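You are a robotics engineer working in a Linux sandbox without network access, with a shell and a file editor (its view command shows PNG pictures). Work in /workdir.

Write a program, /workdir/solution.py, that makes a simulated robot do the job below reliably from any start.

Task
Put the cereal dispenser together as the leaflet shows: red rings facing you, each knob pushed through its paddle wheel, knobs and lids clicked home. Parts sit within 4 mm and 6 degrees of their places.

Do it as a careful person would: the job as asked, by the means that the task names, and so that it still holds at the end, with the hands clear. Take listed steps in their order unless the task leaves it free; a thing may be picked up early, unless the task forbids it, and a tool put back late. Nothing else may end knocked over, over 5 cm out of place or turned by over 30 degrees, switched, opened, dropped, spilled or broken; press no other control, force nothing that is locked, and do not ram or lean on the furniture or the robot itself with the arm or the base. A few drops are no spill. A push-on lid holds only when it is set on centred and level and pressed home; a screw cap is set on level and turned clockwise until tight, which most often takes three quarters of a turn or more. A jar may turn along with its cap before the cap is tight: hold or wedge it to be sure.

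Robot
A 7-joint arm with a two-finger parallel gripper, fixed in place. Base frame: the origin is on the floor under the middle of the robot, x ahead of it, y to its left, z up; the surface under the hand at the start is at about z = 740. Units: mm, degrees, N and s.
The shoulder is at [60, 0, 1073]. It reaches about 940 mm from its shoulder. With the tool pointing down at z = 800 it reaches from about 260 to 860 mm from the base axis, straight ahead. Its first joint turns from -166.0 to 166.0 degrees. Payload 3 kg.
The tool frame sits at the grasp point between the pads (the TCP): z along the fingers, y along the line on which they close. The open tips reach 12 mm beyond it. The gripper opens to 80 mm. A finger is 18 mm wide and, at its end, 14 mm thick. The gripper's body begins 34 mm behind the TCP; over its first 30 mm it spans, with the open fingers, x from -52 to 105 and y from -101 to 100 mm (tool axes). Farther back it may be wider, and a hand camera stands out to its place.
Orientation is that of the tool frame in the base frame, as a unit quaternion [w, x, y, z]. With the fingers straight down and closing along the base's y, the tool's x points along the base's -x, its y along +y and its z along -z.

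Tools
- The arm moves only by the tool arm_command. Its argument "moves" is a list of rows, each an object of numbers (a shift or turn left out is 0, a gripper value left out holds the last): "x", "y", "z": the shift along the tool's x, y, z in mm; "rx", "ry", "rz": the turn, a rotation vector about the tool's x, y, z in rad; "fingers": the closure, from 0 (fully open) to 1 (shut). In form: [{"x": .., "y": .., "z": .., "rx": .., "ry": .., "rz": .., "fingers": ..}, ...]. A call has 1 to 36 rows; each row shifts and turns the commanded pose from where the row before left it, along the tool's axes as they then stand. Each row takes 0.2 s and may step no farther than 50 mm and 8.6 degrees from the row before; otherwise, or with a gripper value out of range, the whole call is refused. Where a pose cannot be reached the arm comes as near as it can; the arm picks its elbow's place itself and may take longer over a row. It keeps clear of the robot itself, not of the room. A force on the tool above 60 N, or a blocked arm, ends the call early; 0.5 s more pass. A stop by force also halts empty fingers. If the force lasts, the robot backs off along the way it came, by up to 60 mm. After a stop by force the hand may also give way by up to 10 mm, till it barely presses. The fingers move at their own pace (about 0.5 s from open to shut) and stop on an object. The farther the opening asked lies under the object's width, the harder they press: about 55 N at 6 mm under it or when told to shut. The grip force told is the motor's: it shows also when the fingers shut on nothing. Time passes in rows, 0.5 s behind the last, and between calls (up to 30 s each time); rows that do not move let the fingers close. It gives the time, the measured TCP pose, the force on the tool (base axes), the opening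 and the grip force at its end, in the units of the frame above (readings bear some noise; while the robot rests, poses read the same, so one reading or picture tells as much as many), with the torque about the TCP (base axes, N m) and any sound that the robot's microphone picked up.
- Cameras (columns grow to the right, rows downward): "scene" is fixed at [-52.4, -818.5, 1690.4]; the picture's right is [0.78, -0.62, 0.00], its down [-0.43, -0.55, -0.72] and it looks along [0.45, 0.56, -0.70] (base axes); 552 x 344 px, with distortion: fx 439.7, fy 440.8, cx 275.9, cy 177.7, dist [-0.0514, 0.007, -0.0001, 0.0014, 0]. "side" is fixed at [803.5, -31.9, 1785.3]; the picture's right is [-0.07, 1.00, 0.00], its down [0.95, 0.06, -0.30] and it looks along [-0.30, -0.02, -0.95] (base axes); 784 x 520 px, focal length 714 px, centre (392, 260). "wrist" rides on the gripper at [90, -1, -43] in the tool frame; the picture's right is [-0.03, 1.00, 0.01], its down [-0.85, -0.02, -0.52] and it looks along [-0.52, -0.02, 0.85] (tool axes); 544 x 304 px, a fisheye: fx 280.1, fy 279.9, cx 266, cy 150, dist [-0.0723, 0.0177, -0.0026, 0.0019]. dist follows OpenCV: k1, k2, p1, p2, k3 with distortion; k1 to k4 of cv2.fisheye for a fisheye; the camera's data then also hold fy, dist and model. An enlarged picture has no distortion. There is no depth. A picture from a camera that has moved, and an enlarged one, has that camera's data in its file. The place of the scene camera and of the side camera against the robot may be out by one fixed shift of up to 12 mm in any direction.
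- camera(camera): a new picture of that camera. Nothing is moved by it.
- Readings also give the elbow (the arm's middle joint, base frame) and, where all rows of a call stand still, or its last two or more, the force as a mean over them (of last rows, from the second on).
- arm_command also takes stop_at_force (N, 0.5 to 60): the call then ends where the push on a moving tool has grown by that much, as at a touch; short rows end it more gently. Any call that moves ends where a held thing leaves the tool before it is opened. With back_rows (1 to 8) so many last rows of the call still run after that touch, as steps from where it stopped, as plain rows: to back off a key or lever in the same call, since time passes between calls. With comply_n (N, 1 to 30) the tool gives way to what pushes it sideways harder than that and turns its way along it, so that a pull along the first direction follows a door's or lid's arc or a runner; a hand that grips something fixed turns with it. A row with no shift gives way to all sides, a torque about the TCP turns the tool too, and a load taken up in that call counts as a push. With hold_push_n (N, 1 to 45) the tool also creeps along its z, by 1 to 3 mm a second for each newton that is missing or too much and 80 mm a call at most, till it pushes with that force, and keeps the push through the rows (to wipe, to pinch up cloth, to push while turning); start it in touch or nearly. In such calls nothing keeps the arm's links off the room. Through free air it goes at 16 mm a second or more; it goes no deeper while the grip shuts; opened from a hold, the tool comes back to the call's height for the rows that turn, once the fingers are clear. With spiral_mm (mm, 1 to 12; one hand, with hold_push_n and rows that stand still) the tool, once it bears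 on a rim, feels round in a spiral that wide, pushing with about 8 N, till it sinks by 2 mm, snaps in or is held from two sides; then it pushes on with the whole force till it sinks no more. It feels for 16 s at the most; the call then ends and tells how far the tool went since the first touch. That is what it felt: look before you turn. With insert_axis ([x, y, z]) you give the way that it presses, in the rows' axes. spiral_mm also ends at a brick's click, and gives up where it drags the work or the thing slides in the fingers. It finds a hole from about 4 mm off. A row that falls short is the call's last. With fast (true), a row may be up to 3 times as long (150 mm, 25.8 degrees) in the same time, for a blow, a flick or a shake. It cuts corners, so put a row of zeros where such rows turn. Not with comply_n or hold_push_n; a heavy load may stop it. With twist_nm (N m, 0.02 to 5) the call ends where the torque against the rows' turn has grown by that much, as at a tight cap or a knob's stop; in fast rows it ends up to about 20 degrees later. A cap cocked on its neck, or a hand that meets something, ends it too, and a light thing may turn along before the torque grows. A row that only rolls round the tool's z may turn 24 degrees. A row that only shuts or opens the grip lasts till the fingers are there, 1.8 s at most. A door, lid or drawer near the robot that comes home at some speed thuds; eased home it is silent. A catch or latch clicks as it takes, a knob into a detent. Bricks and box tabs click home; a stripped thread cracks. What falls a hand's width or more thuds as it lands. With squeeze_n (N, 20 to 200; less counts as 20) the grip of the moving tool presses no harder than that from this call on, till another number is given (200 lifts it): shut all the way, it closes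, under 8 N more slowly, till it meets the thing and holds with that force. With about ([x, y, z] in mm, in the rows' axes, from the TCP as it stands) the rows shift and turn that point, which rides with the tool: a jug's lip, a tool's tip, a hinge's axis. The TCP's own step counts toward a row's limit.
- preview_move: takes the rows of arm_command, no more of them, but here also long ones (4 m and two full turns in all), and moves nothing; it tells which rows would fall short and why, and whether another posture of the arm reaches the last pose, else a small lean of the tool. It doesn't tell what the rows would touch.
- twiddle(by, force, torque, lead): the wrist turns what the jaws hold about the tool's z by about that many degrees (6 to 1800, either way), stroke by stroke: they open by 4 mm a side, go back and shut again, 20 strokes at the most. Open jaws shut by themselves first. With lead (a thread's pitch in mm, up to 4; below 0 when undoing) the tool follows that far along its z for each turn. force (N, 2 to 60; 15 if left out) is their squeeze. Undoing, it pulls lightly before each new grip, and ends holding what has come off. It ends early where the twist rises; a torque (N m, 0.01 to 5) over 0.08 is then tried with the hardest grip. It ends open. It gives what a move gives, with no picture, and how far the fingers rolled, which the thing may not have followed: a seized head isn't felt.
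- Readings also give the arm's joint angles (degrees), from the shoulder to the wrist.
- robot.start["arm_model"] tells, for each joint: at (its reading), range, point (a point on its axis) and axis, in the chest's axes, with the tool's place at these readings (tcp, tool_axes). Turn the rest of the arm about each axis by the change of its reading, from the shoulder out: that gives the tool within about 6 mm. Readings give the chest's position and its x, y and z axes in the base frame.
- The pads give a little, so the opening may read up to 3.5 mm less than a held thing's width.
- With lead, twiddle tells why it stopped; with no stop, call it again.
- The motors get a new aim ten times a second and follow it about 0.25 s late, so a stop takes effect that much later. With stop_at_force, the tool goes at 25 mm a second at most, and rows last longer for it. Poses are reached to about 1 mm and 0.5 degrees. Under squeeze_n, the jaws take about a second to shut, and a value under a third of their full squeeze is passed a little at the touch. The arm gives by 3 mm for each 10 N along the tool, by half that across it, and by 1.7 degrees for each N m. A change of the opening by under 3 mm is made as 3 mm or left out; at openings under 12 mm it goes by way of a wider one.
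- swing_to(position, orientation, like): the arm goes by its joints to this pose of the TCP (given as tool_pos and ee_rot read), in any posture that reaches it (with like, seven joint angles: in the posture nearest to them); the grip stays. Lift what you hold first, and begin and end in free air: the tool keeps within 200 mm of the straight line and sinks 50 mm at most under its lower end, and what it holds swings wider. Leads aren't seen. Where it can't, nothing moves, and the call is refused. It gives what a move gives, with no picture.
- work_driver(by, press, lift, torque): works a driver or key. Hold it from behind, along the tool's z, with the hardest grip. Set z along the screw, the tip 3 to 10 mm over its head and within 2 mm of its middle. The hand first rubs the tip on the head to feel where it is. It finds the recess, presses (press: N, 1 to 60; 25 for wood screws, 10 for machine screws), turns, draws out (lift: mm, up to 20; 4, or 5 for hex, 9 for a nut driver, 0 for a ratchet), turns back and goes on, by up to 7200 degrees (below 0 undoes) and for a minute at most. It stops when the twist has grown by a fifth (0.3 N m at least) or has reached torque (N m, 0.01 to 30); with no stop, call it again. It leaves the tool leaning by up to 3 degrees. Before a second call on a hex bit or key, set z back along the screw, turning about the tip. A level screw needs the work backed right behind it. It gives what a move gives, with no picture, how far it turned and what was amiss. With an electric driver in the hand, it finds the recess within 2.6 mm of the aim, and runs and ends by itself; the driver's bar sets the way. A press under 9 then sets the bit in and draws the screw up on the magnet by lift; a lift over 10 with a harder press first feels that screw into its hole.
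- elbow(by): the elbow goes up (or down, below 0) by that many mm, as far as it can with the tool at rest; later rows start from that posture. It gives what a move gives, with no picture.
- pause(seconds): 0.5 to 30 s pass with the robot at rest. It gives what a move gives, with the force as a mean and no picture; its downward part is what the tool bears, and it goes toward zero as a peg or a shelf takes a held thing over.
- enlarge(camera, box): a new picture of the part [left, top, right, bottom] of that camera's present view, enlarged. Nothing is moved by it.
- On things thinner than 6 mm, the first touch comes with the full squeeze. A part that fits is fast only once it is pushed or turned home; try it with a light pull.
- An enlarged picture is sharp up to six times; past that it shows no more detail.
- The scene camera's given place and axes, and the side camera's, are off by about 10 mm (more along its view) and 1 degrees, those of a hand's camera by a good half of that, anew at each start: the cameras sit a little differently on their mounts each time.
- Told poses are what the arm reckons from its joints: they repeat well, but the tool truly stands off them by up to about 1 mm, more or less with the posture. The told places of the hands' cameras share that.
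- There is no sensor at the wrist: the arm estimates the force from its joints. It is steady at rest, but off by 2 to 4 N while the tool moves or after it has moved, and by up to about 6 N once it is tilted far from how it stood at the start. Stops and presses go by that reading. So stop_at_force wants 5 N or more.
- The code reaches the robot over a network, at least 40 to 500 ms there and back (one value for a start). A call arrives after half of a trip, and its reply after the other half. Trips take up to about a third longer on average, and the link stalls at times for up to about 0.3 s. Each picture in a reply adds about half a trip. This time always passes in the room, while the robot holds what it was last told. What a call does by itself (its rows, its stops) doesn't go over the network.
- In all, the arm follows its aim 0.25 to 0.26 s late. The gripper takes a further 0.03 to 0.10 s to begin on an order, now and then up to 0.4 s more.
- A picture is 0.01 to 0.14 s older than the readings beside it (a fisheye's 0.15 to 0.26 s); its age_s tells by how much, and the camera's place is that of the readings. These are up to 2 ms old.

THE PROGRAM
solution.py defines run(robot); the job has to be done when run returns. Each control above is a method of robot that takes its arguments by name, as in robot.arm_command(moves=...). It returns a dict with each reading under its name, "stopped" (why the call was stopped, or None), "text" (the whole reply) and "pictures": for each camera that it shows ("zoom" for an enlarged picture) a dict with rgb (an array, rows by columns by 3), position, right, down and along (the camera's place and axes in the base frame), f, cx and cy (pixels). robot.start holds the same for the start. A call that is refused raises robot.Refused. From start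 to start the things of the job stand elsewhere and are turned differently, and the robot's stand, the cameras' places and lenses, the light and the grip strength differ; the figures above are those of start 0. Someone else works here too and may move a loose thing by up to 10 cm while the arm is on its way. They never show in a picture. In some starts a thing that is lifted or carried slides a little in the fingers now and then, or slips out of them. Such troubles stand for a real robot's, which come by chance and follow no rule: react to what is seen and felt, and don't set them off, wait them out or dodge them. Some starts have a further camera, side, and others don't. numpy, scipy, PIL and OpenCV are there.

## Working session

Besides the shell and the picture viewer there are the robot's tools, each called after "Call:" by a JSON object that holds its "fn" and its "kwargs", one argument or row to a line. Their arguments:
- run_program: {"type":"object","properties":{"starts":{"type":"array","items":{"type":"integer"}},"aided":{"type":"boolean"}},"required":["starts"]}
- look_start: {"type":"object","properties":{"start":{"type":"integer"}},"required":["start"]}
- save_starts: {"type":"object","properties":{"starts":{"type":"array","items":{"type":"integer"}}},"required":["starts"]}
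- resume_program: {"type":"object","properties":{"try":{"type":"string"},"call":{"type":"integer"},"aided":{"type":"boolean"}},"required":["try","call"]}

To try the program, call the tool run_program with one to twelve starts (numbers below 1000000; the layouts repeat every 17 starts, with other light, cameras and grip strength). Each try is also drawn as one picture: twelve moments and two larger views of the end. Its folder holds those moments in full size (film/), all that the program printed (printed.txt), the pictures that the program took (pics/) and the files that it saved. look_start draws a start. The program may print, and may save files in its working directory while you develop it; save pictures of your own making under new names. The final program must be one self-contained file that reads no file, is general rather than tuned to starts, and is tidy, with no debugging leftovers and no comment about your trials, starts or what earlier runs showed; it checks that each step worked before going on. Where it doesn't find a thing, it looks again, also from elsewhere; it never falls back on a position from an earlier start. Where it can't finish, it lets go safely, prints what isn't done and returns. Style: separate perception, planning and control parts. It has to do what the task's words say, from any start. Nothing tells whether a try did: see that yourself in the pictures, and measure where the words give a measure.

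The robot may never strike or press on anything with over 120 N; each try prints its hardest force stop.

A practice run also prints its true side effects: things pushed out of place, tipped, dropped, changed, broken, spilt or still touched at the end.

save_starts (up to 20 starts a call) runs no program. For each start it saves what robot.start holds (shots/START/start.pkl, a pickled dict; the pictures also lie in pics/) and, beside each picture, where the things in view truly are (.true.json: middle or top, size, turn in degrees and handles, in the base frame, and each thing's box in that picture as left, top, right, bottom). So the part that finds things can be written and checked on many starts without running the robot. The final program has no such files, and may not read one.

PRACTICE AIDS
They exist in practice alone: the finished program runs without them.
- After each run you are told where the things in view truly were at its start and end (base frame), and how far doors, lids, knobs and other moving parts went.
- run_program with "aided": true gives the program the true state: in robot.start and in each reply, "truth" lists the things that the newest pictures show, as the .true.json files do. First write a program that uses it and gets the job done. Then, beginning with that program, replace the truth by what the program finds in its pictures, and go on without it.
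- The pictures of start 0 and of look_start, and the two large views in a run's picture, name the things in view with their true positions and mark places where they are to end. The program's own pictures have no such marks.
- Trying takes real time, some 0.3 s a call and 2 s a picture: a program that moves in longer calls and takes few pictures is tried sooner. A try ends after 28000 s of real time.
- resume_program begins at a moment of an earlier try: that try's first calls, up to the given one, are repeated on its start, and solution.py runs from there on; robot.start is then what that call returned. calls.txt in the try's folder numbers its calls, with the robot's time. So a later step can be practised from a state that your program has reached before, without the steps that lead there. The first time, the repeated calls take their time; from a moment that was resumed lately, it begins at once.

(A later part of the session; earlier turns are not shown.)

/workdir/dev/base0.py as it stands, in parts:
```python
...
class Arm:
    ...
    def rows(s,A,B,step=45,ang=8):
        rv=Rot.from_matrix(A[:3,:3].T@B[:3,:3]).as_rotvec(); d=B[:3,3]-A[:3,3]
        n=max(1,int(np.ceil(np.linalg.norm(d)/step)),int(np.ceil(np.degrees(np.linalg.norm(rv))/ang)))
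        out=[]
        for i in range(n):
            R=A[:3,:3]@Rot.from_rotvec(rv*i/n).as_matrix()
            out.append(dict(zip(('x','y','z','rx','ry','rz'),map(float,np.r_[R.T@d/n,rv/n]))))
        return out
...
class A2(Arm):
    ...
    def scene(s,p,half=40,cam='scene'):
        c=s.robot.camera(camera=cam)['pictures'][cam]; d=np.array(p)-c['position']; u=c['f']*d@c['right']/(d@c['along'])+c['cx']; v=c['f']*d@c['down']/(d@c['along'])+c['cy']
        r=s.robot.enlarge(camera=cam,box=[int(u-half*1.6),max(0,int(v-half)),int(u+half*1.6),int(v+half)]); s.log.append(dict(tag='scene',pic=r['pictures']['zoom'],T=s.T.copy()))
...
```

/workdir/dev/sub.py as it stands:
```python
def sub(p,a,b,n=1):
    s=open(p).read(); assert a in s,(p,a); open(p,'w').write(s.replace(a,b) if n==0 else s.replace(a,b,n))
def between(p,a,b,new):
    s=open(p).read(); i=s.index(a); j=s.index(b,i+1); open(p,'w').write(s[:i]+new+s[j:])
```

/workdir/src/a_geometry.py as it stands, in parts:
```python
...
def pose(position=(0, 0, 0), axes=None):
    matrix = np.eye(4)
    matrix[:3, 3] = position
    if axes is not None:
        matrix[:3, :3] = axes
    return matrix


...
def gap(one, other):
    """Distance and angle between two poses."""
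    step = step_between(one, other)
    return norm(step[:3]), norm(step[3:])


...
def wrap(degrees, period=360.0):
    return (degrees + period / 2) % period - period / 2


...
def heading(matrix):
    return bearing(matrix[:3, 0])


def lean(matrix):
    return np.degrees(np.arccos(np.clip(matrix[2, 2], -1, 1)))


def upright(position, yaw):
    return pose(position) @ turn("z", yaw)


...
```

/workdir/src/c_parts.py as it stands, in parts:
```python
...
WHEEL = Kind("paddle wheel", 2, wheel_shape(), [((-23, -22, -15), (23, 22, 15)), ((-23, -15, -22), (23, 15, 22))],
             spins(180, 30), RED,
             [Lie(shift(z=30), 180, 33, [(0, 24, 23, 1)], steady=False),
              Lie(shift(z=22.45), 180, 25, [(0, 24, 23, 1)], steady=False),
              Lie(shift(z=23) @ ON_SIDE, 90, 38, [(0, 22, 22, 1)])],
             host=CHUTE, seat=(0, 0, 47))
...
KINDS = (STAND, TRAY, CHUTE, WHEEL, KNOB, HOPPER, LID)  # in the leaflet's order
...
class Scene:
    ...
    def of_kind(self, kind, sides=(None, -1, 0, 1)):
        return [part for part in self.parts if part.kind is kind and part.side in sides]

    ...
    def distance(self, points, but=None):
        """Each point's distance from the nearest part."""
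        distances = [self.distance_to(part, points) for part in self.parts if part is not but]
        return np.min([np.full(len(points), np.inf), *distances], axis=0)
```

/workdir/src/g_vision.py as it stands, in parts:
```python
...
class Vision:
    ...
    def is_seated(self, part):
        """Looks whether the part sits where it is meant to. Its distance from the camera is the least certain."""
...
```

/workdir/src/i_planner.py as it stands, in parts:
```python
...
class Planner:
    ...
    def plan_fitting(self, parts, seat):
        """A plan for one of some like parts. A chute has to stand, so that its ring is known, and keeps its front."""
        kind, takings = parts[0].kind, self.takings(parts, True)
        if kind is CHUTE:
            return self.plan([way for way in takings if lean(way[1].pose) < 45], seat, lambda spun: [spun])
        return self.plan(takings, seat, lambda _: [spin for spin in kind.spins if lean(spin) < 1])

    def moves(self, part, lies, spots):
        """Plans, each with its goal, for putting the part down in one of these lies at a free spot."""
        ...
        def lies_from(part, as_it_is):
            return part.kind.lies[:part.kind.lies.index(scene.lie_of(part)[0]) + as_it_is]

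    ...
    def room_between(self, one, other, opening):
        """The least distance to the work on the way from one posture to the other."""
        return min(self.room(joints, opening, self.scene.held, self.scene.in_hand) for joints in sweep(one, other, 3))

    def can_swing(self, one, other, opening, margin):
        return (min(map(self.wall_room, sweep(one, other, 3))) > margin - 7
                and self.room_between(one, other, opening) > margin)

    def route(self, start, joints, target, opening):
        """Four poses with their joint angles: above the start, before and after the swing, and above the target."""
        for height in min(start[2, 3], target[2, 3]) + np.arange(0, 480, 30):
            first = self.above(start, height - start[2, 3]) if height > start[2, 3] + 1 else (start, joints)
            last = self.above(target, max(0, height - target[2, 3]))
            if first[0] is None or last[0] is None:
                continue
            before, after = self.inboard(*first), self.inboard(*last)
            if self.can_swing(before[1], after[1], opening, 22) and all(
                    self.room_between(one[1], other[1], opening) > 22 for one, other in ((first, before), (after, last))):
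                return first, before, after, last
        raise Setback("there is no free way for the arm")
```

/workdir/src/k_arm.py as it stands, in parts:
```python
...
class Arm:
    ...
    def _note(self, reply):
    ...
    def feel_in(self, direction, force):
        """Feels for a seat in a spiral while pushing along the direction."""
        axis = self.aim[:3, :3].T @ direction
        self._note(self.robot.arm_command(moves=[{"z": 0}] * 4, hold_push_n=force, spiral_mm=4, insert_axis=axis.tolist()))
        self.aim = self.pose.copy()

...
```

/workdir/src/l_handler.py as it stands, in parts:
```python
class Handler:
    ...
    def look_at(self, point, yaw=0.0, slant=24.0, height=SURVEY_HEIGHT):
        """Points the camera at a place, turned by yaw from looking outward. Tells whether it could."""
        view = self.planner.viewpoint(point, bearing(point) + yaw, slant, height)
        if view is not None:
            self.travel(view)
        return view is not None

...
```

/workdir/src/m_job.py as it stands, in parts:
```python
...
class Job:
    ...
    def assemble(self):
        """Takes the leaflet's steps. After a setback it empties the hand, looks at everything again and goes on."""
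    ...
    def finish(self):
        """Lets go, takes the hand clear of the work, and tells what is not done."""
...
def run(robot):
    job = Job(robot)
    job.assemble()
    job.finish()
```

```bash
cd /workdir && cat build.sh && ./build.sh final && awk 'length>120 {print FILENAME":"FNR": "$0}' src/*.py; python3 -m pyflakes solution.py 2>&1 | head; cat > /tmp/unused.py <<'E'
import ast,re,collections
s=open('/workdir/solution.py').read(); t=ast.parse(s)
names=set()
for n in ast.walk(t):
    if isinstance(n,(ast.FunctionDef,ast.ClassDef)): names.add(n.name)
    if isinstance(n,ast.Name) and isinstance(n.ctx,ast.Store): names.add(n.id)
    if isinstance(n,ast.Attribute) and isinstance(n.ctx,ast.Store): names.add(n.attr)
    if isinstance(n,ast.alias): names.add(n.asname or n.name)
loads=collections.Counter([n.id for n in ast.walk(t) if isinstance(n,ast.Name) and isinstance(n.ctx,ast.Load)]+[n.attr for n in ast.walk(t) if isinstance(n,ast.Attribute) and isinstance(n.ctx,ast.Load)])
print('never read:',[n for n in names if not loads[n]])
for f in ast.walk(t):
    if isinstance(f,ast.FunctionDef):
        L={n.id for n in ast.walk(f) if isinstance(n,ast.Name) and isinstance(n.ctx,ast.Load)}
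        S={n.id for n in ast.walk(f) if isinstance(n,ast.Name) and isinstance(n.ctx,ast.Store)}|{a.arg for a in f.args.args}
        if S-L-{'_','self'}: print(f.name,S-L-{'_','self'})
E
python3 /tmp/unused.py; cat src/a_* src/b_* src/d_*
```

```text
#!/bin/sh
cd /workdir
if [ "$1" = final ]; then cat src/*.py > solution.py; else cat src/*.py dev/tail.py $1 > solution.py; fi
python -c "import solution" && wc -l solution.py
1751 solution.py
src/c_parts.py:215:             if part.side is None and part.kind is not WHEEL and lean(part.pose) < 1 and part.pose[2, 3] < self.table + 11:
src/g_vision.py:117:             place = upright((*place[:2, 3], self.scene.table), heading(before) + wrap(heading(place) - heading(before), 180))
src/g_vision.py:135:         return support > part.kind.clear and norm(offset - 0.5 * (offset @ view) * view) < 3.5 and gap(found, part.pose)[1] < 4.5
src/i_planner.py:162:             spots = scene.spots[np.argsort(abs(norm(scene.spots[:, :2], axis=1) - 520) / 3 - scene.distance(scene.spots, part))]
src/i_planner.py:166:                 helps = self.plan_fitting([wanted], seat) or any(self.moves(wanted, lies_from(wanted, False), spots[:2]))
src/i_planner.py:233:                     self.room_between(one[1], other[1], opening) > 22 for one, other in ((first, before), (after, last))):
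src/k_arm.py:34:             rows.append(dict(zip(("x", "y", "z", "rx", "ry", "rz"), (np.r_[way, np.radians(step[3:])] / count).tolist())))
src/k_arm.py:58:         self._note(self.robot.arm_command(moves=[{"z": 0}] * 4, hold_push_n=force, spiral_mm=4, insert_axis=axis.tolist()))
src/m_job.py:199:         return any(self.handler.look_at(middle, yaw, 20, height) and self.vision.is_seated(part) for yaw in (0, 60, -60))
src/m_job.py:224:         return [(kind, side) for kind in KINDS for side in sides.get(kind, [-1, 1]) if not self.scene.of_kind(kind, [side])]
python3.13: No module named pyflakes
never read: ['_', '__init__', 'run', '__post_init__']
"""Puts the cereal dispenser together: stand, tray, chutes, paddle wheels, knobs, hoppers, lids.

The file has five parts: geometry and part models, perception, planning, control, and the job itself.
Units are mm, degrees and N. A pose is a 4 x 4 matrix in the base frame unless its name says otherwise.
"""
from collections import Counter
from contextlib import suppress
from dataclasses import dataclass, replace
from functools import partial
from itertools import chain, islice, product
from operator import itemgetter

import cv2
import numpy as np
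from numpy.linalg import inv, norm
from scipy.optimize import least_squares
from scipy.spatial import ConvexHull
from scipy.spatial.transform import Rotation

# ======================================================================================================
# Geometry
# ======================================================================================================

UP = np.array([0.0, 0.0, 1.0])


def pose(position=(0, 0, 0), axes=None):
    matrix = np.eye(4)
    matrix[:3, 3] = position
    if axes is not None:
        matrix[:3, :3] = axes
    return matrix


def shift(x=0.0, y=0.0, z=0.0):
    return pose((x, y, z))


def turn(axis, degrees):
    return pose(axes=Rotation.from_euler(axis, degrees, degrees=True).as_matrix())


def nudge(step):
    """The pose that shifts by step[:3] and turns by the rotation vector step[3:]."""
    return pose(step[:3], cv2.Rodrigues(np.radians(np.asarray(step[3:6], float)))[0])


def step_between(start, end):
    """The shift and rotation vector, in the axes of start, that lead to end."""
    change = inv(start) @ end
    return np.r_[change[:3, 3], Rotation.from_matrix(change[:3, :3]).as_rotvec(degrees=True)]


def gap(one, other):
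    """Distance and angle between two poses."""
    step = step_between(one, other)
    return norm(step[:3]), norm(step[3:])


def carry(matrix, points):
    return np.asarray(points, float) @ matrix[:3, :3].T + matrix[:3, 3]


def unit(vectors):
    return vectors / np.maximum(norm(vectors, axis=-1, keepdims=True), 1e-12)


def wrap(degrees, period=360.0):
    return (degrees + period / 2) % period - period / 2


def bearing(vector):
    return np.degrees(np.arctan2(vector[1], vector[0]))


def heading(matrix):
    return bearing(matrix[:3, 0])


def lean(matrix):
    return np.degrees(np.arccos(np.clip(matrix[2, 2], -1, 1)))


def upright(position, yaw):
    return pose(position) @ turn("z", yaw)


def lattice(low, high, spacing):
    """Points on the faces of a box."""
    points = np.array(list(product(*(np.linspace(a, b, 2 + int((b - a) / spacing)) for a, b in zip(low, high)))))
    return points[np.any((points == low) | (points == high), axis=1)]


class Shape:
    """A body of flat faces, which tells where a camera sees its outline, creases and marks."""

    def __init__(self):
        self.triangles = np.zeros((0, 3, 3))
        self.edges = np.zeros((0, 4, 3))  # start, end and the normals of the two faces that meet there
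        self.sharp = np.zeros(0, bool)

    def loft(self, rings, place=np.eye(4), creases=True):
        """Adds the closed skin over rings of points that run anticlockwise, from the outside's bottom up."""
        rings = carry(place, np.array(rings))
        caps = [np.broadcast_to(ring.mean(0), ring.shape) for ring in (rings[0], rings[-1])]
        here = np.concatenate([[caps[0]], rings, [caps[1]]])
        ahead = np.roll(here, -1, axis=1)
        normals = unit(np.cross(ahead[1:] - here[:-1], here[1:] - ahead[:-1]))
        for corners in ((here[:-1], ahead[:-1], ahead[1:]), (here[:-1], ahead[1:], here[1:])):
            faces = np.stack(corners, 2).reshape(-1, 3, 3)
            area = norm(np.cross(faces[:, 1] - faces[:, 0], faces[:, 2] - faces[:, 0]), axis=1)
            self.triangles = np.concatenate([self.triangles, faces[area > 1e-6]])
        for sides in ((here[1:-1], ahead[1:-1], normals[:-1], normals[1:]),
                      (here[1:-2], here[2:-1], normals[1:-1], np.roll(normals, 1, axis=1)[1:-1])):
            edges = np.stack(sides, 2).reshape(-1, 4, 3)
            flatness = np.sum(edges[:, 2] * edges[:, 3], 1)
            bent = flatness < 0.9999
            self._add(edges[bent], (flatness[bent] < 0.6) & creases)
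        return self

    def mark(self, ring, place=np.eye(4)):
        """Adds a closed line drawn on a face; it shows from the side on which it runs anticlockwise."""
        ring = carry(place, ring)
        ahead = np.roll(ring, -1, axis=0)
        normal = np.broadcast_to(unit(np.cross(ring, ahead).sum(0)), ring.shape)
        self._add(np.stack([ring, ahead, normal, normal], 1), np.ones(len(ring), bool))
        return self

    def without_edges(self):
        """Makes what is there so far only hide things."""
        self.edges, self.sharp = self.edges[:0], self.sharp[:0]
        return self

    def _add(self, edges, sharp):
        self.edges = np.concatenate([self.edges, edges])
        self.sharp = np.concatenate([self.sharp, sharp])

    def outline(self, eye, spacing):
        """Evenly spaced points on the edges that the eye sees, and the edges' directions there."""
        facing = np.einsum("ij,ikj->ik", eye - self.edges[:, 0], self.edges[:, 2:]) > 0
        shown = self.edges[(facing[:, 0] != facing[:, 1]) | self.sharp & facing.any(1)]
        spans = shown[:, 1] - shown[:, 0]
        lengths = norm(np.cross(spans, unit(shown[:, 0] - eye)), axis=1)
        ends = np.cumsum(lengths)
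        spots = np.arange(spacing / 2, ends[-1] if len(ends) else 0, spacing)
        which = np.searchsorted(ends, spots)
        points = shown[which, 1] - ((ends[which] - spots) / lengths[which])[:, None] * spans[which]
        seen = ~self.hides(eye, points)
        return points[seen], unit(spans[which])[seen]

    def hides(self, eye, points):
        """Which of the points lie behind the body."""
        faces = self.triangles - eye
        faces = faces[np.linalg.det(faces) < -1e-6]
        if not len(faces) or not len(points):
            return np.zeros(len(points), bool)
        shares = (inv(faces.transpose(0, 2, 1)).reshape(-1, 3) @ (points - eye).T).reshape(len(faces), 3, -1)
        return ((shares.min(1) > -1e-9) & (shares.sum(1) > 1.002)).any(0)


def oblong(half_x, half_y, z, corner=0.0):
    """A level rectangle, with round corners if a radius is given."""
    signs = np.array([(1, 1), (-1, 1), (-1, -1), (1, -1)])
    angles = np.radians(90 * np.arange(4)[:, None] + (np.linspace(0, 90, 4) if corner else [0]))
    arcs = corner * np.stack([np.cos(angles), np.sin(angles)], -1)
    points = (signs[:, None] * (half_x - corner, half_y - corner) + arcs).reshape(-1, 2)
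    return np.c_[points, np.full(len(points), z)]


def circle(radius, z, sides=32):
    angles = np.arange(sides) * 2 * np.pi / sides
    return np.c_[radius * np.cos(angles), radius * np.sin(angles), np.full(sides, z)]


def squares(*profile):
    return [oblong(half, half, z) for half, z in profile]


def circles(*profile):
    return [circle(radius, z) for radius, z in profile]


def slab(half_x, half_y, bottom, top, corner=0.0):
    return [oblong(half_x, half_y, z, corner) for z in (bottom, top)]


def pillow(half_x, half_y, bottom, top, radius):
    """A box with all its edges rounded."""
    angles = np.radians([2, 30, 60, 90])
    lower = list(zip(radius * (1 - np.sin(angles)), radius * (1 - np.cos(angles))))
    profile = [(inset, bottom + rise) for inset, rise in lower] + [(inset, top - rise) for inset, rise in lower[::-1]]
    return [oblong(half_x - inset, half_y - inset, z, radius - inset) for inset, z in profile]


# ======================================================================================================
# Perception
# ======================================================================================================

class Picture:
    """A picture of the wrist camera. An enlarged one counts only as far as it lies within a whole one."""

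    def __init__(self, data, whole=None):
        self.data = data
        self.rgb = np.asarray(data["rgb"], np.uint8)
        self.size = np.array(self.rgb.shape[1::-1])
        self.focal = data["f"]
        axes = Rotation.from_matrix(np.c_[data["right"], data["down"], data["along"]]).as_matrix()
        self.told = pose(data["position"], axes)
        self.whole = whole
        self.tool, self.fingers = None, []  # the tool's pose, and the fingers' in its frame
        self.free = np.zeros(self.rgb.shape[:2], np.uint8)
        self.free[3:-3, 3:-3] = 1
        self._tones = {}

    def project(self, points):
        """Column and row of points that are given in the camera's frame."""
        flat = points[..., :2] / np.maximum(points[..., 2:], 1.0)
        if self.data.get("model") == "fisheye":
            radius = np.maximum(norm(flat, axis=-1, keepdims=True), 1e-9)
            angle = np.arctan(radius)
            flat = flat / radius * angle * np.polyval([*self.data["dist"][3::-1], 1], angle ** 2)
        return flat * (self.focal, self.data.get("fy", self.focal)) + (self.data["cx"] - 0.5, self.data["cy"] - 0.5)

    def shows(self, points):
        """Which of the points, given in the camera's frame, fall within the picture."""
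        pixels = np.rint(np.clip(self.project(points), 0, self.size - 1)).astype(int)
        inside = (self.free[pixels[..., 1], pixels[..., 0]] > 0) & (points[..., 2] > 0.55 * norm(points, axis=-1))
        return inside if self.whole is None else inside & self.whole.shows(points)

    def box_about(self, points):
        """Left, top, right and bottom of a box round the points, short of the picture's stretched sides."""
        limits = self.size * [(0.15, 0), (0.85, 1)]
        pixels = np.clip(self.project(points), *limits)
        margin = 12 + 0.06 * np.ptp(pixels, axis=0).max()
        corners = np.clip([pixels.min(0) - margin, pixels.max(0) + margin], *limits)
        return corners.astype(int).ravel().tolist()

    def area(self, shape, place, margin=0):
        """The pixels of a shape at that pose in the camera's frame, and those within a margin of them."""
        mask = np.zeros_like(self.free)
        for corners in np.clip(self.project(carry(place, shape.triangles)), -2e4, 2e4).astype(np.int32):
            cv2.fillConvexPoly(mask, corners, 1)
        return cv2.dilate(mask, np.ones((2 * margin + 1,) * 2)) > 0

    def cover(self, shape, place):
        self.free[self.area(shape, place, 2)] = 0

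    def stands_out(self, shape, place, tint):
        """How much more of a tint the clearest part of a shape has than its surroundings."""
        inside, near = (self.area(shape, place, margin) & (self.free > 0) for margin in (0, 15))
        if not (inside.any() and (near ^ inside).any()):
            return 0.0
        tinted = np.log(cv2.blur(self.rgb, (5, 5)) + 25.0) @ tint
        return np.percentile(tinted[inside], 85) - np.median(tinted[near ^ inside])

    def tones(self, pixels, blur):
        """Logarithmic colours at a grid of pixels, so that contrast does not depend on the light."""
        if blur not in self._tones:
            smooth = cv2.GaussianBlur(self.rgb.astype(np.float32), (0, 0), blur)
            self._tones[blur] = np.log(smooth + 25)
        return cv2.remap(self._tones[blur], pixels.astype(np.float32), None, cv2.INTER_LINEAR,
                         borderMode=cv2.BORDER_REPLICATE)

    def edges_across(self, pixels, normals, reach, stride, keep=6):
        """The clearest edges along each normal: their offsets in pixels and their clarity from 0 to 1."""
        count = max(int(np.ceil(reach / stride)), 4) + 2
        offsets = stride * np.arange(-count, count + 1.0)
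        lines = pixels[:, None] + offsets[:, None] * normals[:, None]
        along = stride * normals[:, None, ::-1] * (1, -1)
        strips = [self.tones(lines + side * along, 0.7 * stride) for side in (-3, -1.5, 0, 1.5, 3)]
        profile = np.mean(strips, axis=0)
        slope = norm(profile[:, 2:] - profile[:, :-2], axis=2)
        askew = norm(strips[3] - strips[1], axis=2)[:, 2:-2]
        before, middle, after = slope[:, :-2], slope[:, 1:-1], slope[:, 2:]
        faint = max(3.5 * np.percentile(slope, 35), 0.025)
        clarity = middle ** 2 / (middle ** 2 + faint ** 2 + 2 * askew ** 2)
        clarity *= (middle / (middle.max(1, keepdims=True) + 1e-9)) ** 0.3 * ((middle > before) & (middle >= after))
        between = 0.5 * (before - after) / np.minimum(before - 2 * middle + after, -1e-9)
        places = offsets[2:-2] + stride * np.clip(between, -0.5, 0.5)
        best = np.argsort(-clarity, axis=1)[:, :keep]
        return np.take_along_axis(places, best, 1), np.take_along_axis(clarity, best, 1)
```

```bash
cd /workdir && cat src/e_* src/f_*
```

```text
@dataclass
class Sight:
    """A shape in a picture; place(values) gives its pose in the camera's frame for the values being fitted."""
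    picture: Picture
    shape: Shape
    place: object
    blockers: list  # other shapes, each with its pose in the camera's frame

    def visible(self, place, spacing):
        points, directions = self.shape.outline(inv(place)[:3, 3], spacing)
        seen = self.picture.shows(carry(place, points))
        for shape, its_place in self.blockers:
            back = inv(its_place)
            seen[seen] = ~shape.hides(back[:3, 3], carry(back @ place, points[seen]))
        return points[seen], directions[seen]

    def measure(self, values, spread, share):
        """Searches for edges across the outline, as far as that share of the spread can move it.

        Gives, in strides of the search: each point's motion per unit of spread, and its edges with their clarity.
        """
        place, project = self.place(values), self.picture.project
        corners = self.shape.triangles.reshape(-1, 3)
        pixel = norm(carry(place, corners.mean(0))) / self.picture.focal
        points, directions = self.visible(place, max(3 * pixel, np.ptp(corners, axis=0).max() / 70))
        if len(points) < 8:
            return None
        pixels = project(carry(place, points))
        normals = unit(project(carry(place, points + 0.1 * directions)) - pixels)[:, ::-1] * (1, -1)
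        moved = [project(carry(self.place(values + step), points)) - pixels for step in np.diag(spread) / 100]
        motion = 100 * np.einsum("kij,ij->ik", np.array(moved), normals)
        reach = 2.2 * share * np.percentile(norm(motion, axis=1), 80)
        stride = round(max(1.0, 0.22 / pixel, reach / 16), 1)
        offsets, clarity = self.picture.edges_across(pixels, normals, reach, stride)
        return motion / stride, offsets / stride, clarity


def agreement(offsets, clarity, predicted, width):
    return (clarity * np.exp(-0.5 * ((offsets - predicted[..., None]) / width) ** 2)).max(-1)


def settle(motion, offsets, clarity, step, so_far, widths):
    """Least squares that weighs each edge by how well it already agrees; values are in units of the spread."""
    for width in widths:
        misses = offsets - (motion @ step)[:, None]
        weights = clarity * np.exp(-0.5 * (misses / width) ** 2)
        weights /= (weights.sum(1, keepdims=True) + 0.15) * 6 * width ** 2
        stiffness = motion.T @ (motion * weights.sum(1)[:, None]) + np.eye(len(step))
        step = step + np.linalg.solve(stiffness, motion.T @ (weights * misses).sum(1) - so_far - step)
    return step


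def likely_steps(motion, offsets, clarity, share):
    """Out of many trial steps, the few that put most of the outline on edges."""
    thin = slice(None, None, max(1, len(motion) // 250))
    motion, offsets, clarity = motion[thin], offsets[thin], clarity[thin]
    trials = share * np.random.default_rng(0).standard_normal((3000, motion.shape[1]))
    table = agreement(offsets, clarity, np.arange(-25.0, 26)[:, None], 1.8)
    cells = np.clip(np.rint(trials @ motion.T).astype(int) + 25, 0, 50)
    return trials[np.argsort(-np.take_along_axis(table, cells, 0).mean(1))[:8]]


def fit(sights, spread):
    """The values, each expected within its spread of zero, that lay the shapes on the pictures' edges.

    With them comes their support: the mean clarity of the edges under the fitted outline. It is less where the
    edges of one direction are missing, as they are for a part that was slid along its own side.
    """
    spread = np.asarray(spread, float)
    so_far = np.zeros(len(spread))
    for share in (1.0, 0.3, 0.08, 0.0):
        measured = [found for sight in sights if (found := sight.measure(so_far * spread, spread, share))]
        if not measured:
            return 0 * spread, 0.0
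        motion, offsets, clarity = map(np.concatenate, zip(*measured))
        starts = [0 * spread, *(likely_steps(motion, offsets, clarity, share) if share > 0.1 else [])]
        steps = [settle(motion, offsets, clarity, start, so_far, (2.2, 1.8, 1.5, 1.2, 1, 1, 1)) for start in starts]
        supports = [agreement(offsets, clarity, motion @ step, 1.2).mean() for step in steps]
        best = np.argmax([support - 0.002 * norm(so_far + step) ** 2 for support, step in zip(supports, steps)])
        so_far = so_far + steps[best]
    agreed = agreement(offsets, clarity, motion @ steps[best], 1.2)
    ways = (motion[:, :2] / spread[:2] @ circle(1, 0)[:, :2].T) ** 2
    return so_far * spread, min(supports[best], 1.5 * np.min(agreed @ ways / (ways.sum(0) + 1e-9)))


CELL = 3.0  # the size of a pixel in a plan of the table


def slopes_of(image, signed):
    """An image's slopes as complex numbers; unsigned ones have their angle doubled, so that opposites agree."""
    slopes = (cv2.Sobel(image, -1, 1, 0) + 1j * cv2.Sobel(image, -1, 0, 1)) / 8
    return slopes if signed else slopes ** 2 / (np.abs(slopes) + 1e-9)


def channels(numbers):
    return np.dstack([numbers.real, numbers.imag]).astype(np.float32)


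def plan_edges(views, kind, grid):
    """The directions of the edges in the kind's tint that the views agree on, over a level grid of points."""
    total, weights = 0, 1e-9
    for picture, camera in views:
        points = carry(inv(camera), grid)
        slopes = slopes_of(picture.tones(picture.project(points), 0.7) @ (kind.tint or BRIGHT), kind.tint)
        steepness = np.abs(unit(grid - camera[:3, 3])[..., 2])
        weight = cv2.erode(picture.shows(points).astype(np.uint8), np.ones((3, 3))) * steepness ** 6
        total = total + weight * slopes / np.hypot(np.abs(slopes), 0.04)
        weights = weights + weight
    return channels(total / weights)


def plan_template(kind, lie, scale, yaw):
    """The directions of the edges in the plan of a part that lies that way."""
    half = int(scale * max(np.hypot(middle + x, y) for middle, x, y, _ in lie.plan) / CELL) + 4
    image = np.zeros((2 * half + 1,) * 2)
    for middle, half_x, half_y, sign in lie.plan:
        corners = carry(turn("z", yaw) @ shift(middle), oblong(half_x, half_y, 0))[:, :2] * scale / CELL + half
        image += sign * cv2.fillConvexPoly(np.zeros_like(image), np.rint(corners * 16).astype(np.int32), 1, shift=4)
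    slopes = slopes_of(cv2.GaussianBlur(image, (0, 0), 0.6 + half / 40), kind.tint)
    return channels(slopes / np.abs(slopes).sum())


def plan_matches(views, kind, lie, scene, count):
    """The poses on the table at which the lie's plan matches the views best, each with its score."""
    xs, ys = np.arange(120, 1080, CELL), np.arange(-660, 840, CELL)
    grid = np.stack(np.meshgrid(xs, ys, scene.table + scene.scale * lie.plan_height), -1)[:, :, 0]
    edges = plan_edges(views, kind, grid)
    yaws = np.arange(0, lie.symmetry, 6.0)
    templates = [plan_template(kind, lie, scene.scale, yaw) for yaw in yaws]
    scores = np.array([sum(cv2.filter2D(edges[..., axis], -1, template[..., axis], borderType=cv2.BORDER_CONSTANT)
                           for axis in (0, 1)) for template in templates])
    best, matches = scores.max(0) * scene.may_hold(kind, grid), []
    for _ in range(count):
        row, column = np.unravel_index(best.argmax(), best.shape)
        matches.append((best[row, column], scene.laid(lie, grid[row, column], yaws[scores[:, row, column].argmax()])))
        cv2.circle(best, (int(column), int(row)), 7, -1, -1)
    return matches


def outline_contrast(picture, shape, place, offsets, grain):
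    """How clear the edges under a shape's outline are, for each shift of its pose in the camera's frame."""
    points, directions = shape.outline(inv(place)[:3, 3], 3 * grain)
    points, along = carry(place, points), unit(directions @ place[:3, :3].T)
    moved = points + offsets[:, None]
    blur = np.ceil(0.3 * grain * picture.focal / norm(place[:3, 3]))

    def contrast(way):
        one, other = (picture.tones(picture.project(moved + side * way), blur) for side in (grain, -grain))
        return np.sum((one - other) ** 2, axis=-1)

    across = contrast(unit(np.cross(points, along)))
    return np.mean(picture.shows(moved) * across / (across + 4 * contrast(along) + 0.004), axis=1)


def outline_matches(views, kind, lies, scene, spot):
    """The poses about a spot, in these lies, at which the kind's outline matches the views, the best first."""
    grain = np.ptp(kind.bulk, axis=0).max() / 22
    offsets = 1.5 * grain * np.array(list(product(range(-8, 9), range(-8, 9), [0])))
    views = sorted(views, key=lambda view: -unit(carry(inv(view[1]), spot))[2])[:3]
    rated = []
    for lie in lies:
        for yaw in range(0, lie.symmetry, 10):
            place = scene.laid(lie, spot, yaw)
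            scores = sum(outline_contrast(picture, kind.shape, scene.sized(inv(camera) @ place),
                                          offsets @ camera[:3, :3], grain) for picture, camera in views)
            rated.append((scores.max(), scene.laid(lie, spot + offsets[scores.argmax()], yaw)))
    return [place for _, place in sorted(rated, key=itemgetter(0), reverse=True)]


def guesses(views, kind, scene, fallen):
    """Rough poses of things that may be parts of that kind, as laid out or also fallen, each with a weight."""
    lies = kind.lies if fallen else kind.lies[:1]
    if not lies[0].plan:
        tiles = np.array(list(product(range(250, 1100, 140), range(-600, 850, 140), [scene.table + 70])))
        for spot in tiles[(scene.overhang(tiles) < 200) & (scene.wall_gap(tiles) > -30)]:
            yield 1.0, outline_matches(views, kind, lies, scene, spot)[0]
        return
    for lie in lies:
        for score, place in plan_matches(views, kind, lie, scene, 5 if lies[1:] else 8):
            middle = scene.middle(Part(kind, place))
            yield score, outline_matches(views, kind, lies, scene, middle)[0] if fallen else place


def table_end(views, middle):
    """A frame on the table's left end, with y pointing off the table: the clearest long line left of the middle."""
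    offsets, rated = np.arange(330, 900, CELL), []
    for yaw in np.arange(-30, 30.1, 0.75):
        grid = carry(upright(middle, yaw), np.stack(np.meshgrid(np.linspace(-260, 200, 40), offsets, 0), -1)[:, :, 0])
        scores = 0
        for picture, camera in views:
            points = carry(inv(camera), grid)
            tones, shown = picture.tones(picture.project(points), 0.7), picture.shows(points)
            steps = (tones[4:] - tones[:-4]) * (shown[4:] & shown[:-4])[..., None]
            scores = scores + norm(np.median(steps, axis=1), axis=1)
        rated.append((scores.max(), upright(middle, yaw) @ shift(y=offsets[2 + scores.argmax()])))
    return max(rated, key=itemgetter(0))[1]
```

```bash
cd /workdir && cat src/g_*
```

```text
# How far a fit may move a part: along x, y, z and about x, y, z.
ROUGH = (6, 6, 0, 0, 0, 6)
LEANING = (5, 5, 6, 7, 7, 5)
FINE = (2, 2, 0.7, 0, 0, 2)
SEATED = (2, 2, 3, 2, 2, 2)
GRIPPED = (3, 0.6, 3, 0.7, 4, 0.7)  # in the tool's frame: a part slides and swivels between the pads


class Vision:
    """Takes pictures with the wrist camera and lays the parts' shapes on them."""

    def __init__(self, robot, arm, scene):
        self.robot, self.arm, self.scene = robot, arm, scene
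        self.whole = Picture(robot.start["pictures"]["wrist"])
        self.told_mount = inv(arm.pose) @ self.whole.told
        self.mount = self.told_mount  # the camera's pose in the tool's frame

    def snap(self, points=None, mask_fingers=True):
        """A whole picture, or one that is enlarged about some points."""
        self.arm.rest()
        if points is None:
            picture = Picture(self.robot.camera(camera="wrist")["pictures"]["wrist"])
        else:
            box = self.whole.box_about(carry(inv(self.arm.pose @ self.mount), points))
            picture = Picture(self.robot.enlarge(camera="wrist", box=box)["pictures"]["zoom"], self.whole)
        picture.tool = picture.told @ inv(self.told_mount)
        picture.fingers = finger_places(self.arm.opening)
        for place in picture.fingers if mask_fingers else []:
            picture.cover(FINGER_BULK, inv(self.mount) @ place)
        return picture

    def snap_part(self, part, wider=1.0):
        self.arm.rest()
        if self.scene.held:
            self.scene.held.pose = self.arm.pose @ self.scene.in_hand
        middle = self.scene.middle(part)
        return self.snap(middle + wider * (self.scene.bulk(part.kind, part.pose) - middle))

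    def snap_fingers(self):
        tips = [carry(self.arm.pose @ place, FINGER.triangles[:, 0]) for place in finger_places(self.arm.opening)]
        return self.snap(np.concatenate(tips), mask_fingers=False)

    def views(self, pictures):
        return [(picture, picture.tool @ self.mount) for picture in pictures]

    def calibrate(self, stand, pictures, of_fingers):
        """Finds the camera's place on the hand together with the stand's pose, its front, and the kit's size."""
        def improve(state, pictures, of_fingers, share):
            _, place, scale, mount = state

            def of_stand(tool, values):
                return inv(tool @ mount @ nudge(values[5:])) @ place @ upright(values[:3], values[3]) @ np.diag(
                    [scale + values[4]] * 3 + [1])

            def of_finger(finger, values):
                return inv(mount @ nudge(values[5:])) @ finger

            sights = [Sight(picture, STAND.shape, partial(of_stand, picture.tool), []) for picture in pictures]
            sights += [Sight(picture, FINGER, partial(of_finger, finger), [])
                       for picture in of_fingers for finger in picture.fingers]
            values, support = fit(sights, share * np.array([6, 6, 5, 2, 0.04, 4, 4, 5, 0.5, 0.5, 0.5]))
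            return support, place @ upright(values[:3], values[3]), scale + values[4], mount @ nudge(values[5:])

        close = [picture for picture in pictures if picture.whole]
        states = [(0, stand.pose @ turn("z", yaw), self.scene.scale, self.mount) for yaw in (0, 180)]
        for _ in range(3):
            states = [improve(state, close, [], 1.0) for state in states]
        state = max(states, key=itemgetter(0))
        for fingers in ([], of_fingers):
            state = improve(state, pictures, fingers, 0.4)
        if state[0] > STAND.clear:
            _, stand.pose, self.scene.scale, self.mount = state
            self.scene.table = stand.pose[2, 3]
        return state[0] > STAND.clear

    def measure(self, part, pictures, spread, frame=None):
        """The support and the pose of the best fit near the part's pose; the spread is meant in the frame."""
        frame = pose(self.scene.middle(part)) if frame is None else frame

        def place(seen_frame, member, values):
            return seen_frame @ nudge(values) @ self.scene.sized(inv(frame) @ member.pose)

        sights = [Sight(picture, member.kind.shape, partial(place, inv(camera) @ frame, member),
                        self.scene.in_the_way(member, camera))
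                  for (picture, camera), member in product(self.views(pictures), self.scene.group(part))]
        values, support = fit(sights, spread)
        return support, frame @ nudge(values) @ inv(frame) @ part.pose

    def track(self, part, spread):
        """Looks at a part and corrects its pose. Tells whether it is there."""
        support, found = self.measure(part, [self.snap_part(part)], spread)
        if support > part.kind.clear:
            self.scene.move(part, found)
        return support > part.kind.clear

    def track_held(self):
        """Looks how the held part sits in the fingers, between which it may have slid. Tells whether it saw that."""
        scene, part = self.scene, self.scene.held
        picture, fits = self.snap_part(part), []
        support, found = self.measure(part, [picture], np.multiply(GRIPPED, (0.3, 1, 0.3, 1, 0.2, 1)), picture.tool)
        for slide, swivel in product((0, 5, 10, 15), (0, -9, 9)):
            part.pose = shift(z=-slide) @ picture.tool @ turn("y", swivel) @ scene.in_hand
            fits.append(self.measure(part, [picture], GRIPPED, picture.tool))
        part.pose = max(fits, key=itemgetter(0))[1]
        slid = self.measure(part, [picture], GRIPPED, picture.tool)
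        if slid[0] > support + 0.08 or support <= part.kind.clear:
            support, found = slid
        if support > part.kind.clear:
            scene.in_hand = inv(picture.tool) @ found
        part.pose = picture.tool @ scene.in_hand
        return support > part.kind.clear

    def track_stand(self, stand):
        """Finds the stand again, with what is fitted to it, even if it was pushed aside. Tells whether it did."""
        whole, before, fits = self.snap(), stand.pose, []
        for _, place in [(0, before), *plan_matches(self.views([whole]), STAND, STAND.lies[0], self.scene, 3)]:
            place = upright((*place[:2, 3], self.scene.table), heading(before) + wrap(heading(place) - heading(before), 180))
            for _ in range(2):
                self.scene.move(stand, place)
                support, place = self.measure(stand, [whole], ROUGH)
            fits.append((support - min(0.06, sum(gap(before, place)) / 200), place))
        self.scene.move(stand, max(fits, key=itemgetter(0))[1])
        if self.track(stand, (2, 2, 0, 0, 0, 1)):
            return True
        self.scene.move(stand, before)
        return False

    def is_seated(self, part):
        """Looks whether the part sits where it is meant to. Its distance from the camera is the least certain."""
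        picture = self.snap_part(part)
        support, found = self.measure(part, [picture], SEATED)
        middle = self.scene.middle(part)
        offset = carry(found @ inv(part.pose), middle) - middle
        view = unit(middle - (picture.tool @ self.mount)[:3, 3])
        return support > part.kind.clear and norm(offset - 0.5 * (offset @ view) * view) < 3.5 and gap(found, part.pose)[1] < 4.5

    def candidates(self, kind, pictures, fallen):
        """Things on the table that may be parts of that kind, as laid out or also fallen; the likeliest first."""
        scene, rated, distinct = self.scene, [], []
        for weight, place in guesses(self.views(pictures), kind, scene, fallen):
            support, place = self.measure(Part(kind, place), pictures, ROUGH)
            rated.append((weight * support, Part(kind, place)))
        for _, part in sorted(rated, key=itemgetter(0), reverse=True):
            middle = scene.middle(part)
            if scene.may_hold(kind, middle) and all(norm(middle - scene.middle(other)) > 20 for other in distinct):
                distinct.append(part)
        return distinct

    def identify(self, part, pictures):
        """Finds how a loose part lies, level or leaning on something. Tells whether it is such a part at all."""
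        scene, kind, views, fits = self.scene, part.kind, self.views(pictures), []
        matches = outline_matches(views, kind, kind.lies, scene, scene.middle(part))[:4]
        for guess, doubt in [(part.pose, 0.04), *((match, 0) for match in matches)]:
            part.pose = guess
            for spread, handicap in ((ROUGH, doubt), (FINE, doubt), (LEANING, 0.1), (LEANING, 0.1)):
                support, part.pose = self.measure(part, pictures, spread)
                fits.append((support - handicap, part.pose))
        support, part.pose = max(fits, key=itemgetter(0))
        return support > kind.clear and (not kind.tint or any(
            picture.stands_out(kind.shape, scene.sized(inv(camera) @ part.pose), kind.tint) > 0.17
            for picture, camera in views))

    def face_ring(self, chute, pictures):
        """Turns the chute's frame so that its front is the side with the red ring, or the only side not seen bare."""
        possible = {0, 90, 180, 270}
        for picture, yaw in ((picture, yaw) for picture in pictures for yaw in range(0, 360, 90)):
            face = inv(picture.tool @ self.mount) @ self.scene.sized(chute.pose @ turn("z", yaw)) @ RING
            points = carry(face, [circle(8, 0), circle(8, 0) + (-17, 17, 0)])
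            if unit(face[:3, 2]) @ unit(face[:3, 3]) < -0.12 and picture.shows(points).all():
                ring, wall = np.median(picture.tones(picture.project(points), 0.7) @ RED, axis=1)
                if ring - wall > 0.2:
                    possible = {yaw}
                    break
                possible.discard(yaw)
        if len(possible) == 1:
            chute.pose = chute.pose @ turn("z", *possible)
        return len(possible) == 1
```

```bash
cd /workdir && cat > /tmp/e.py <<'E'
exec(open('dev/sub.py').read())
sub('src/c_parts.py','''            if part.side is None and part.kind is not WHEEL and lean(part.pose) < 1 and part.pose[2, 3] < self.table + 11:
''','''            stands_on_table = lean(part.pose) < 1 and part.pose[2, 3] < self.table + 11
            if stands_on_table and part.side is None and part.kind is not WHEEL:
''')
sub('src/g_vision.py','''            place = upright((*place[:2, 3], self.scene.table), heading(before) + wrap(heading(place) - heading(before), 180))
''','''            yaw = heading(before) + wrap(heading(place) - heading(before), 180)
            place = upright((*place[:2, 3], self.scene.table), yaw)
''')
sub('src/g_vision.py','''        return support > part.kind.clear and norm(offset - 0.5 * (offset @ view) * view) < 3.5 and gap(found, part.pose)[1] < 4.5
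''','''        distance, angle = norm(offset - 0.5 * (offset @ view) * view), gap(found, part.pose)[1]
        return support > part.kind.clear and distance < 3.5 and angle < 4.5
''')
sub('src/i_planner.py','''            spots = scene.spots[np.argsort(abs(norm(scene.spots[:, :2], axis=1) - 520) / 3 - scene.distance(scene.spots, part))]
''','''            stretch = abs(norm(scene.spots[:, :2], axis=1) - 520)
            spots = scene.spots[np.argsort(stretch / 3 - scene.distance(scene.spots, part))]
''')
sub('src/i_planner.py','''                helps = self.plan_fitting([wanted], seat) or any(self.moves(wanted, lies_from(wanted, False), spots[:2]))
''','''                helps = (self.plan_fitting([wanted], seat)
                         or any(self.moves(wanted, lies_from(wanted, False), spots[:2])))
''')
sub('src/i_planner.py','''            if self.can_swing(before[1], after[1], opening, 22) and all(
                    self.room_between(one[1], other[1], opening) > 22 for one, other in ((first, before), (after, last))):
''','''            if (self.can_swing(before[1], after[1], opening, 22)
                    and self.room_between(first[1], before[1], opening) > 22
                    and self.room_between(after[1], last[1], opening) > 22):
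''')
sub('src/k_arm.py','''            rows.append(dict(zip(("x", "y", "z", "rx", "ry", "rz"), (np.r_[way, np.radians(step[3:])] / count).tolist())))
''','''            row = np.r_[way, np.radians(step[3:])] / count
            rows.append(dict(zip(("x", "y", "z", "rx", "ry", "rz"), row.tolist())))
''')
sub('src/k_arm.py','''        axis = self.aim[:3, :3].T @ direction
        self._note(self.robot.arm_command(moves=[{"z": 0}] * 4, hold_push_n=force, spiral_mm=4, insert_axis=axis.tolist()))
''','''        axis = (self.aim[:3, :3].T @ direction).tolist()
        self._note(self.robot.arm_command(moves=[{"z": 0}] * 4, hold_push_n=force, spiral_mm=4, insert_axis=axis))
''')
sub('src/m_job.py','''        return any(self.handler.look_at(middle, yaw, 20, height) and self.vision.is_seated(part) for yaw in (0, 60, -60))
''','''        return any(self.handler.look_at(middle, yaw, 20, height) and self.vision.is_seated(part)
                   for yaw in (0, 60, -60))
''')
sub('src/m_job.py','''        return [(kind, side) for kind in KINDS for side in sides.get(kind, [-1, 1]) if not self.scene.of_kind(kind, [side])]
''','''        return [(kind, side) for kind in KINDS for side in sides.get(kind, [-1, 1])
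                if not self.scene.of_kind(kind, [side])]
''')
sub('src/m_job.py','''    job.assemble()
    job.finish()''','''    try:
        job.assemble()
    finally:
        job.finish()''')
E
python3 /tmp/e.py && ./build.sh && awk 'length>120' src/*.py | wc -l; sed -n '335,339p' runs/035_start16/log.txt | cut -c1-140;  grep -n 'lid sup' runs/035_start16/log.txt | cut -c1-110 | head
```

```text
1834 solution.py
0
    o88 lid sup 0.52 [ 0.3 -0.4  0.1  0.   0.  -0. ] at [ 358.8 -406.1  741.2] 86.4
  402 t645 fetch/pick arm_c  [358.8, -406.1, 855.6] F [0.8, 1.0, -0.4] w 35.4  
  403 t647 pick/creep arm_c stop8 [358.7, -406.1, 810.1] F [0.5, 0.8, -0.1] w 35.4  
    o89 lid sup 0.43 [ 0.2 -0.2 -0.3  0.   0.   0.3] at [ 359.  -405.9  740.9] 86.7
!! SETBACK pick/sight the lid is not where it was
55:    o13 lid sup 0.47 [0. 0. 0. 0. 0. 0.] at [ 358.4 -406.4  741.1] 86.4
59:    o15 lid sup 0.55 [ 0.  0.  0.  0.  0. -0.] at [ 562.  -383.7  741.2] 79.4
335:    o88 lid sup 0.52 [ 0.3 -0.4  0.1  0.   0.  -0. ] at [ 358.8 -406.1  741.2] 86.4
338:    o89 lid sup 0.43 [ 0.2 -0.2 -0.3  0.   0.   0.3] at [ 359.  -405.9  740.9] 86.7
352:    o94 lid sup 0.44 [0. 0. 0. 0. 0. 0.] at [ 358.3 -406.2  741.2] 86.4
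356:    o96 lid sup 0.68 [ 0. -0.  0.  0.  0.  0.] at [ 562.7 -384.3  740.5] -10.6
370:    o98 lid sup 0.45 [ 0.  0.  0.  0.  0. -0.] at [ 358.3 -406.4  741.1] 86.4
375:    o99 lid sup 0.72 [-0.1 -0.7 -0.7  0.   0.  -0.1] at [ 359.1 -406.5  740.4] 86.3
378:    o100 lid sup 0.76 [-0.4 -0.   0.2  0.   0.   0. ] at [ 359.1 -406.9  740.6] 86.3
406:    o106 lid sup 0.79 [-0.   0.6  0.4  0.   0.  -0. ] at [ 562.8 -383.7  741. ] -10.6
```

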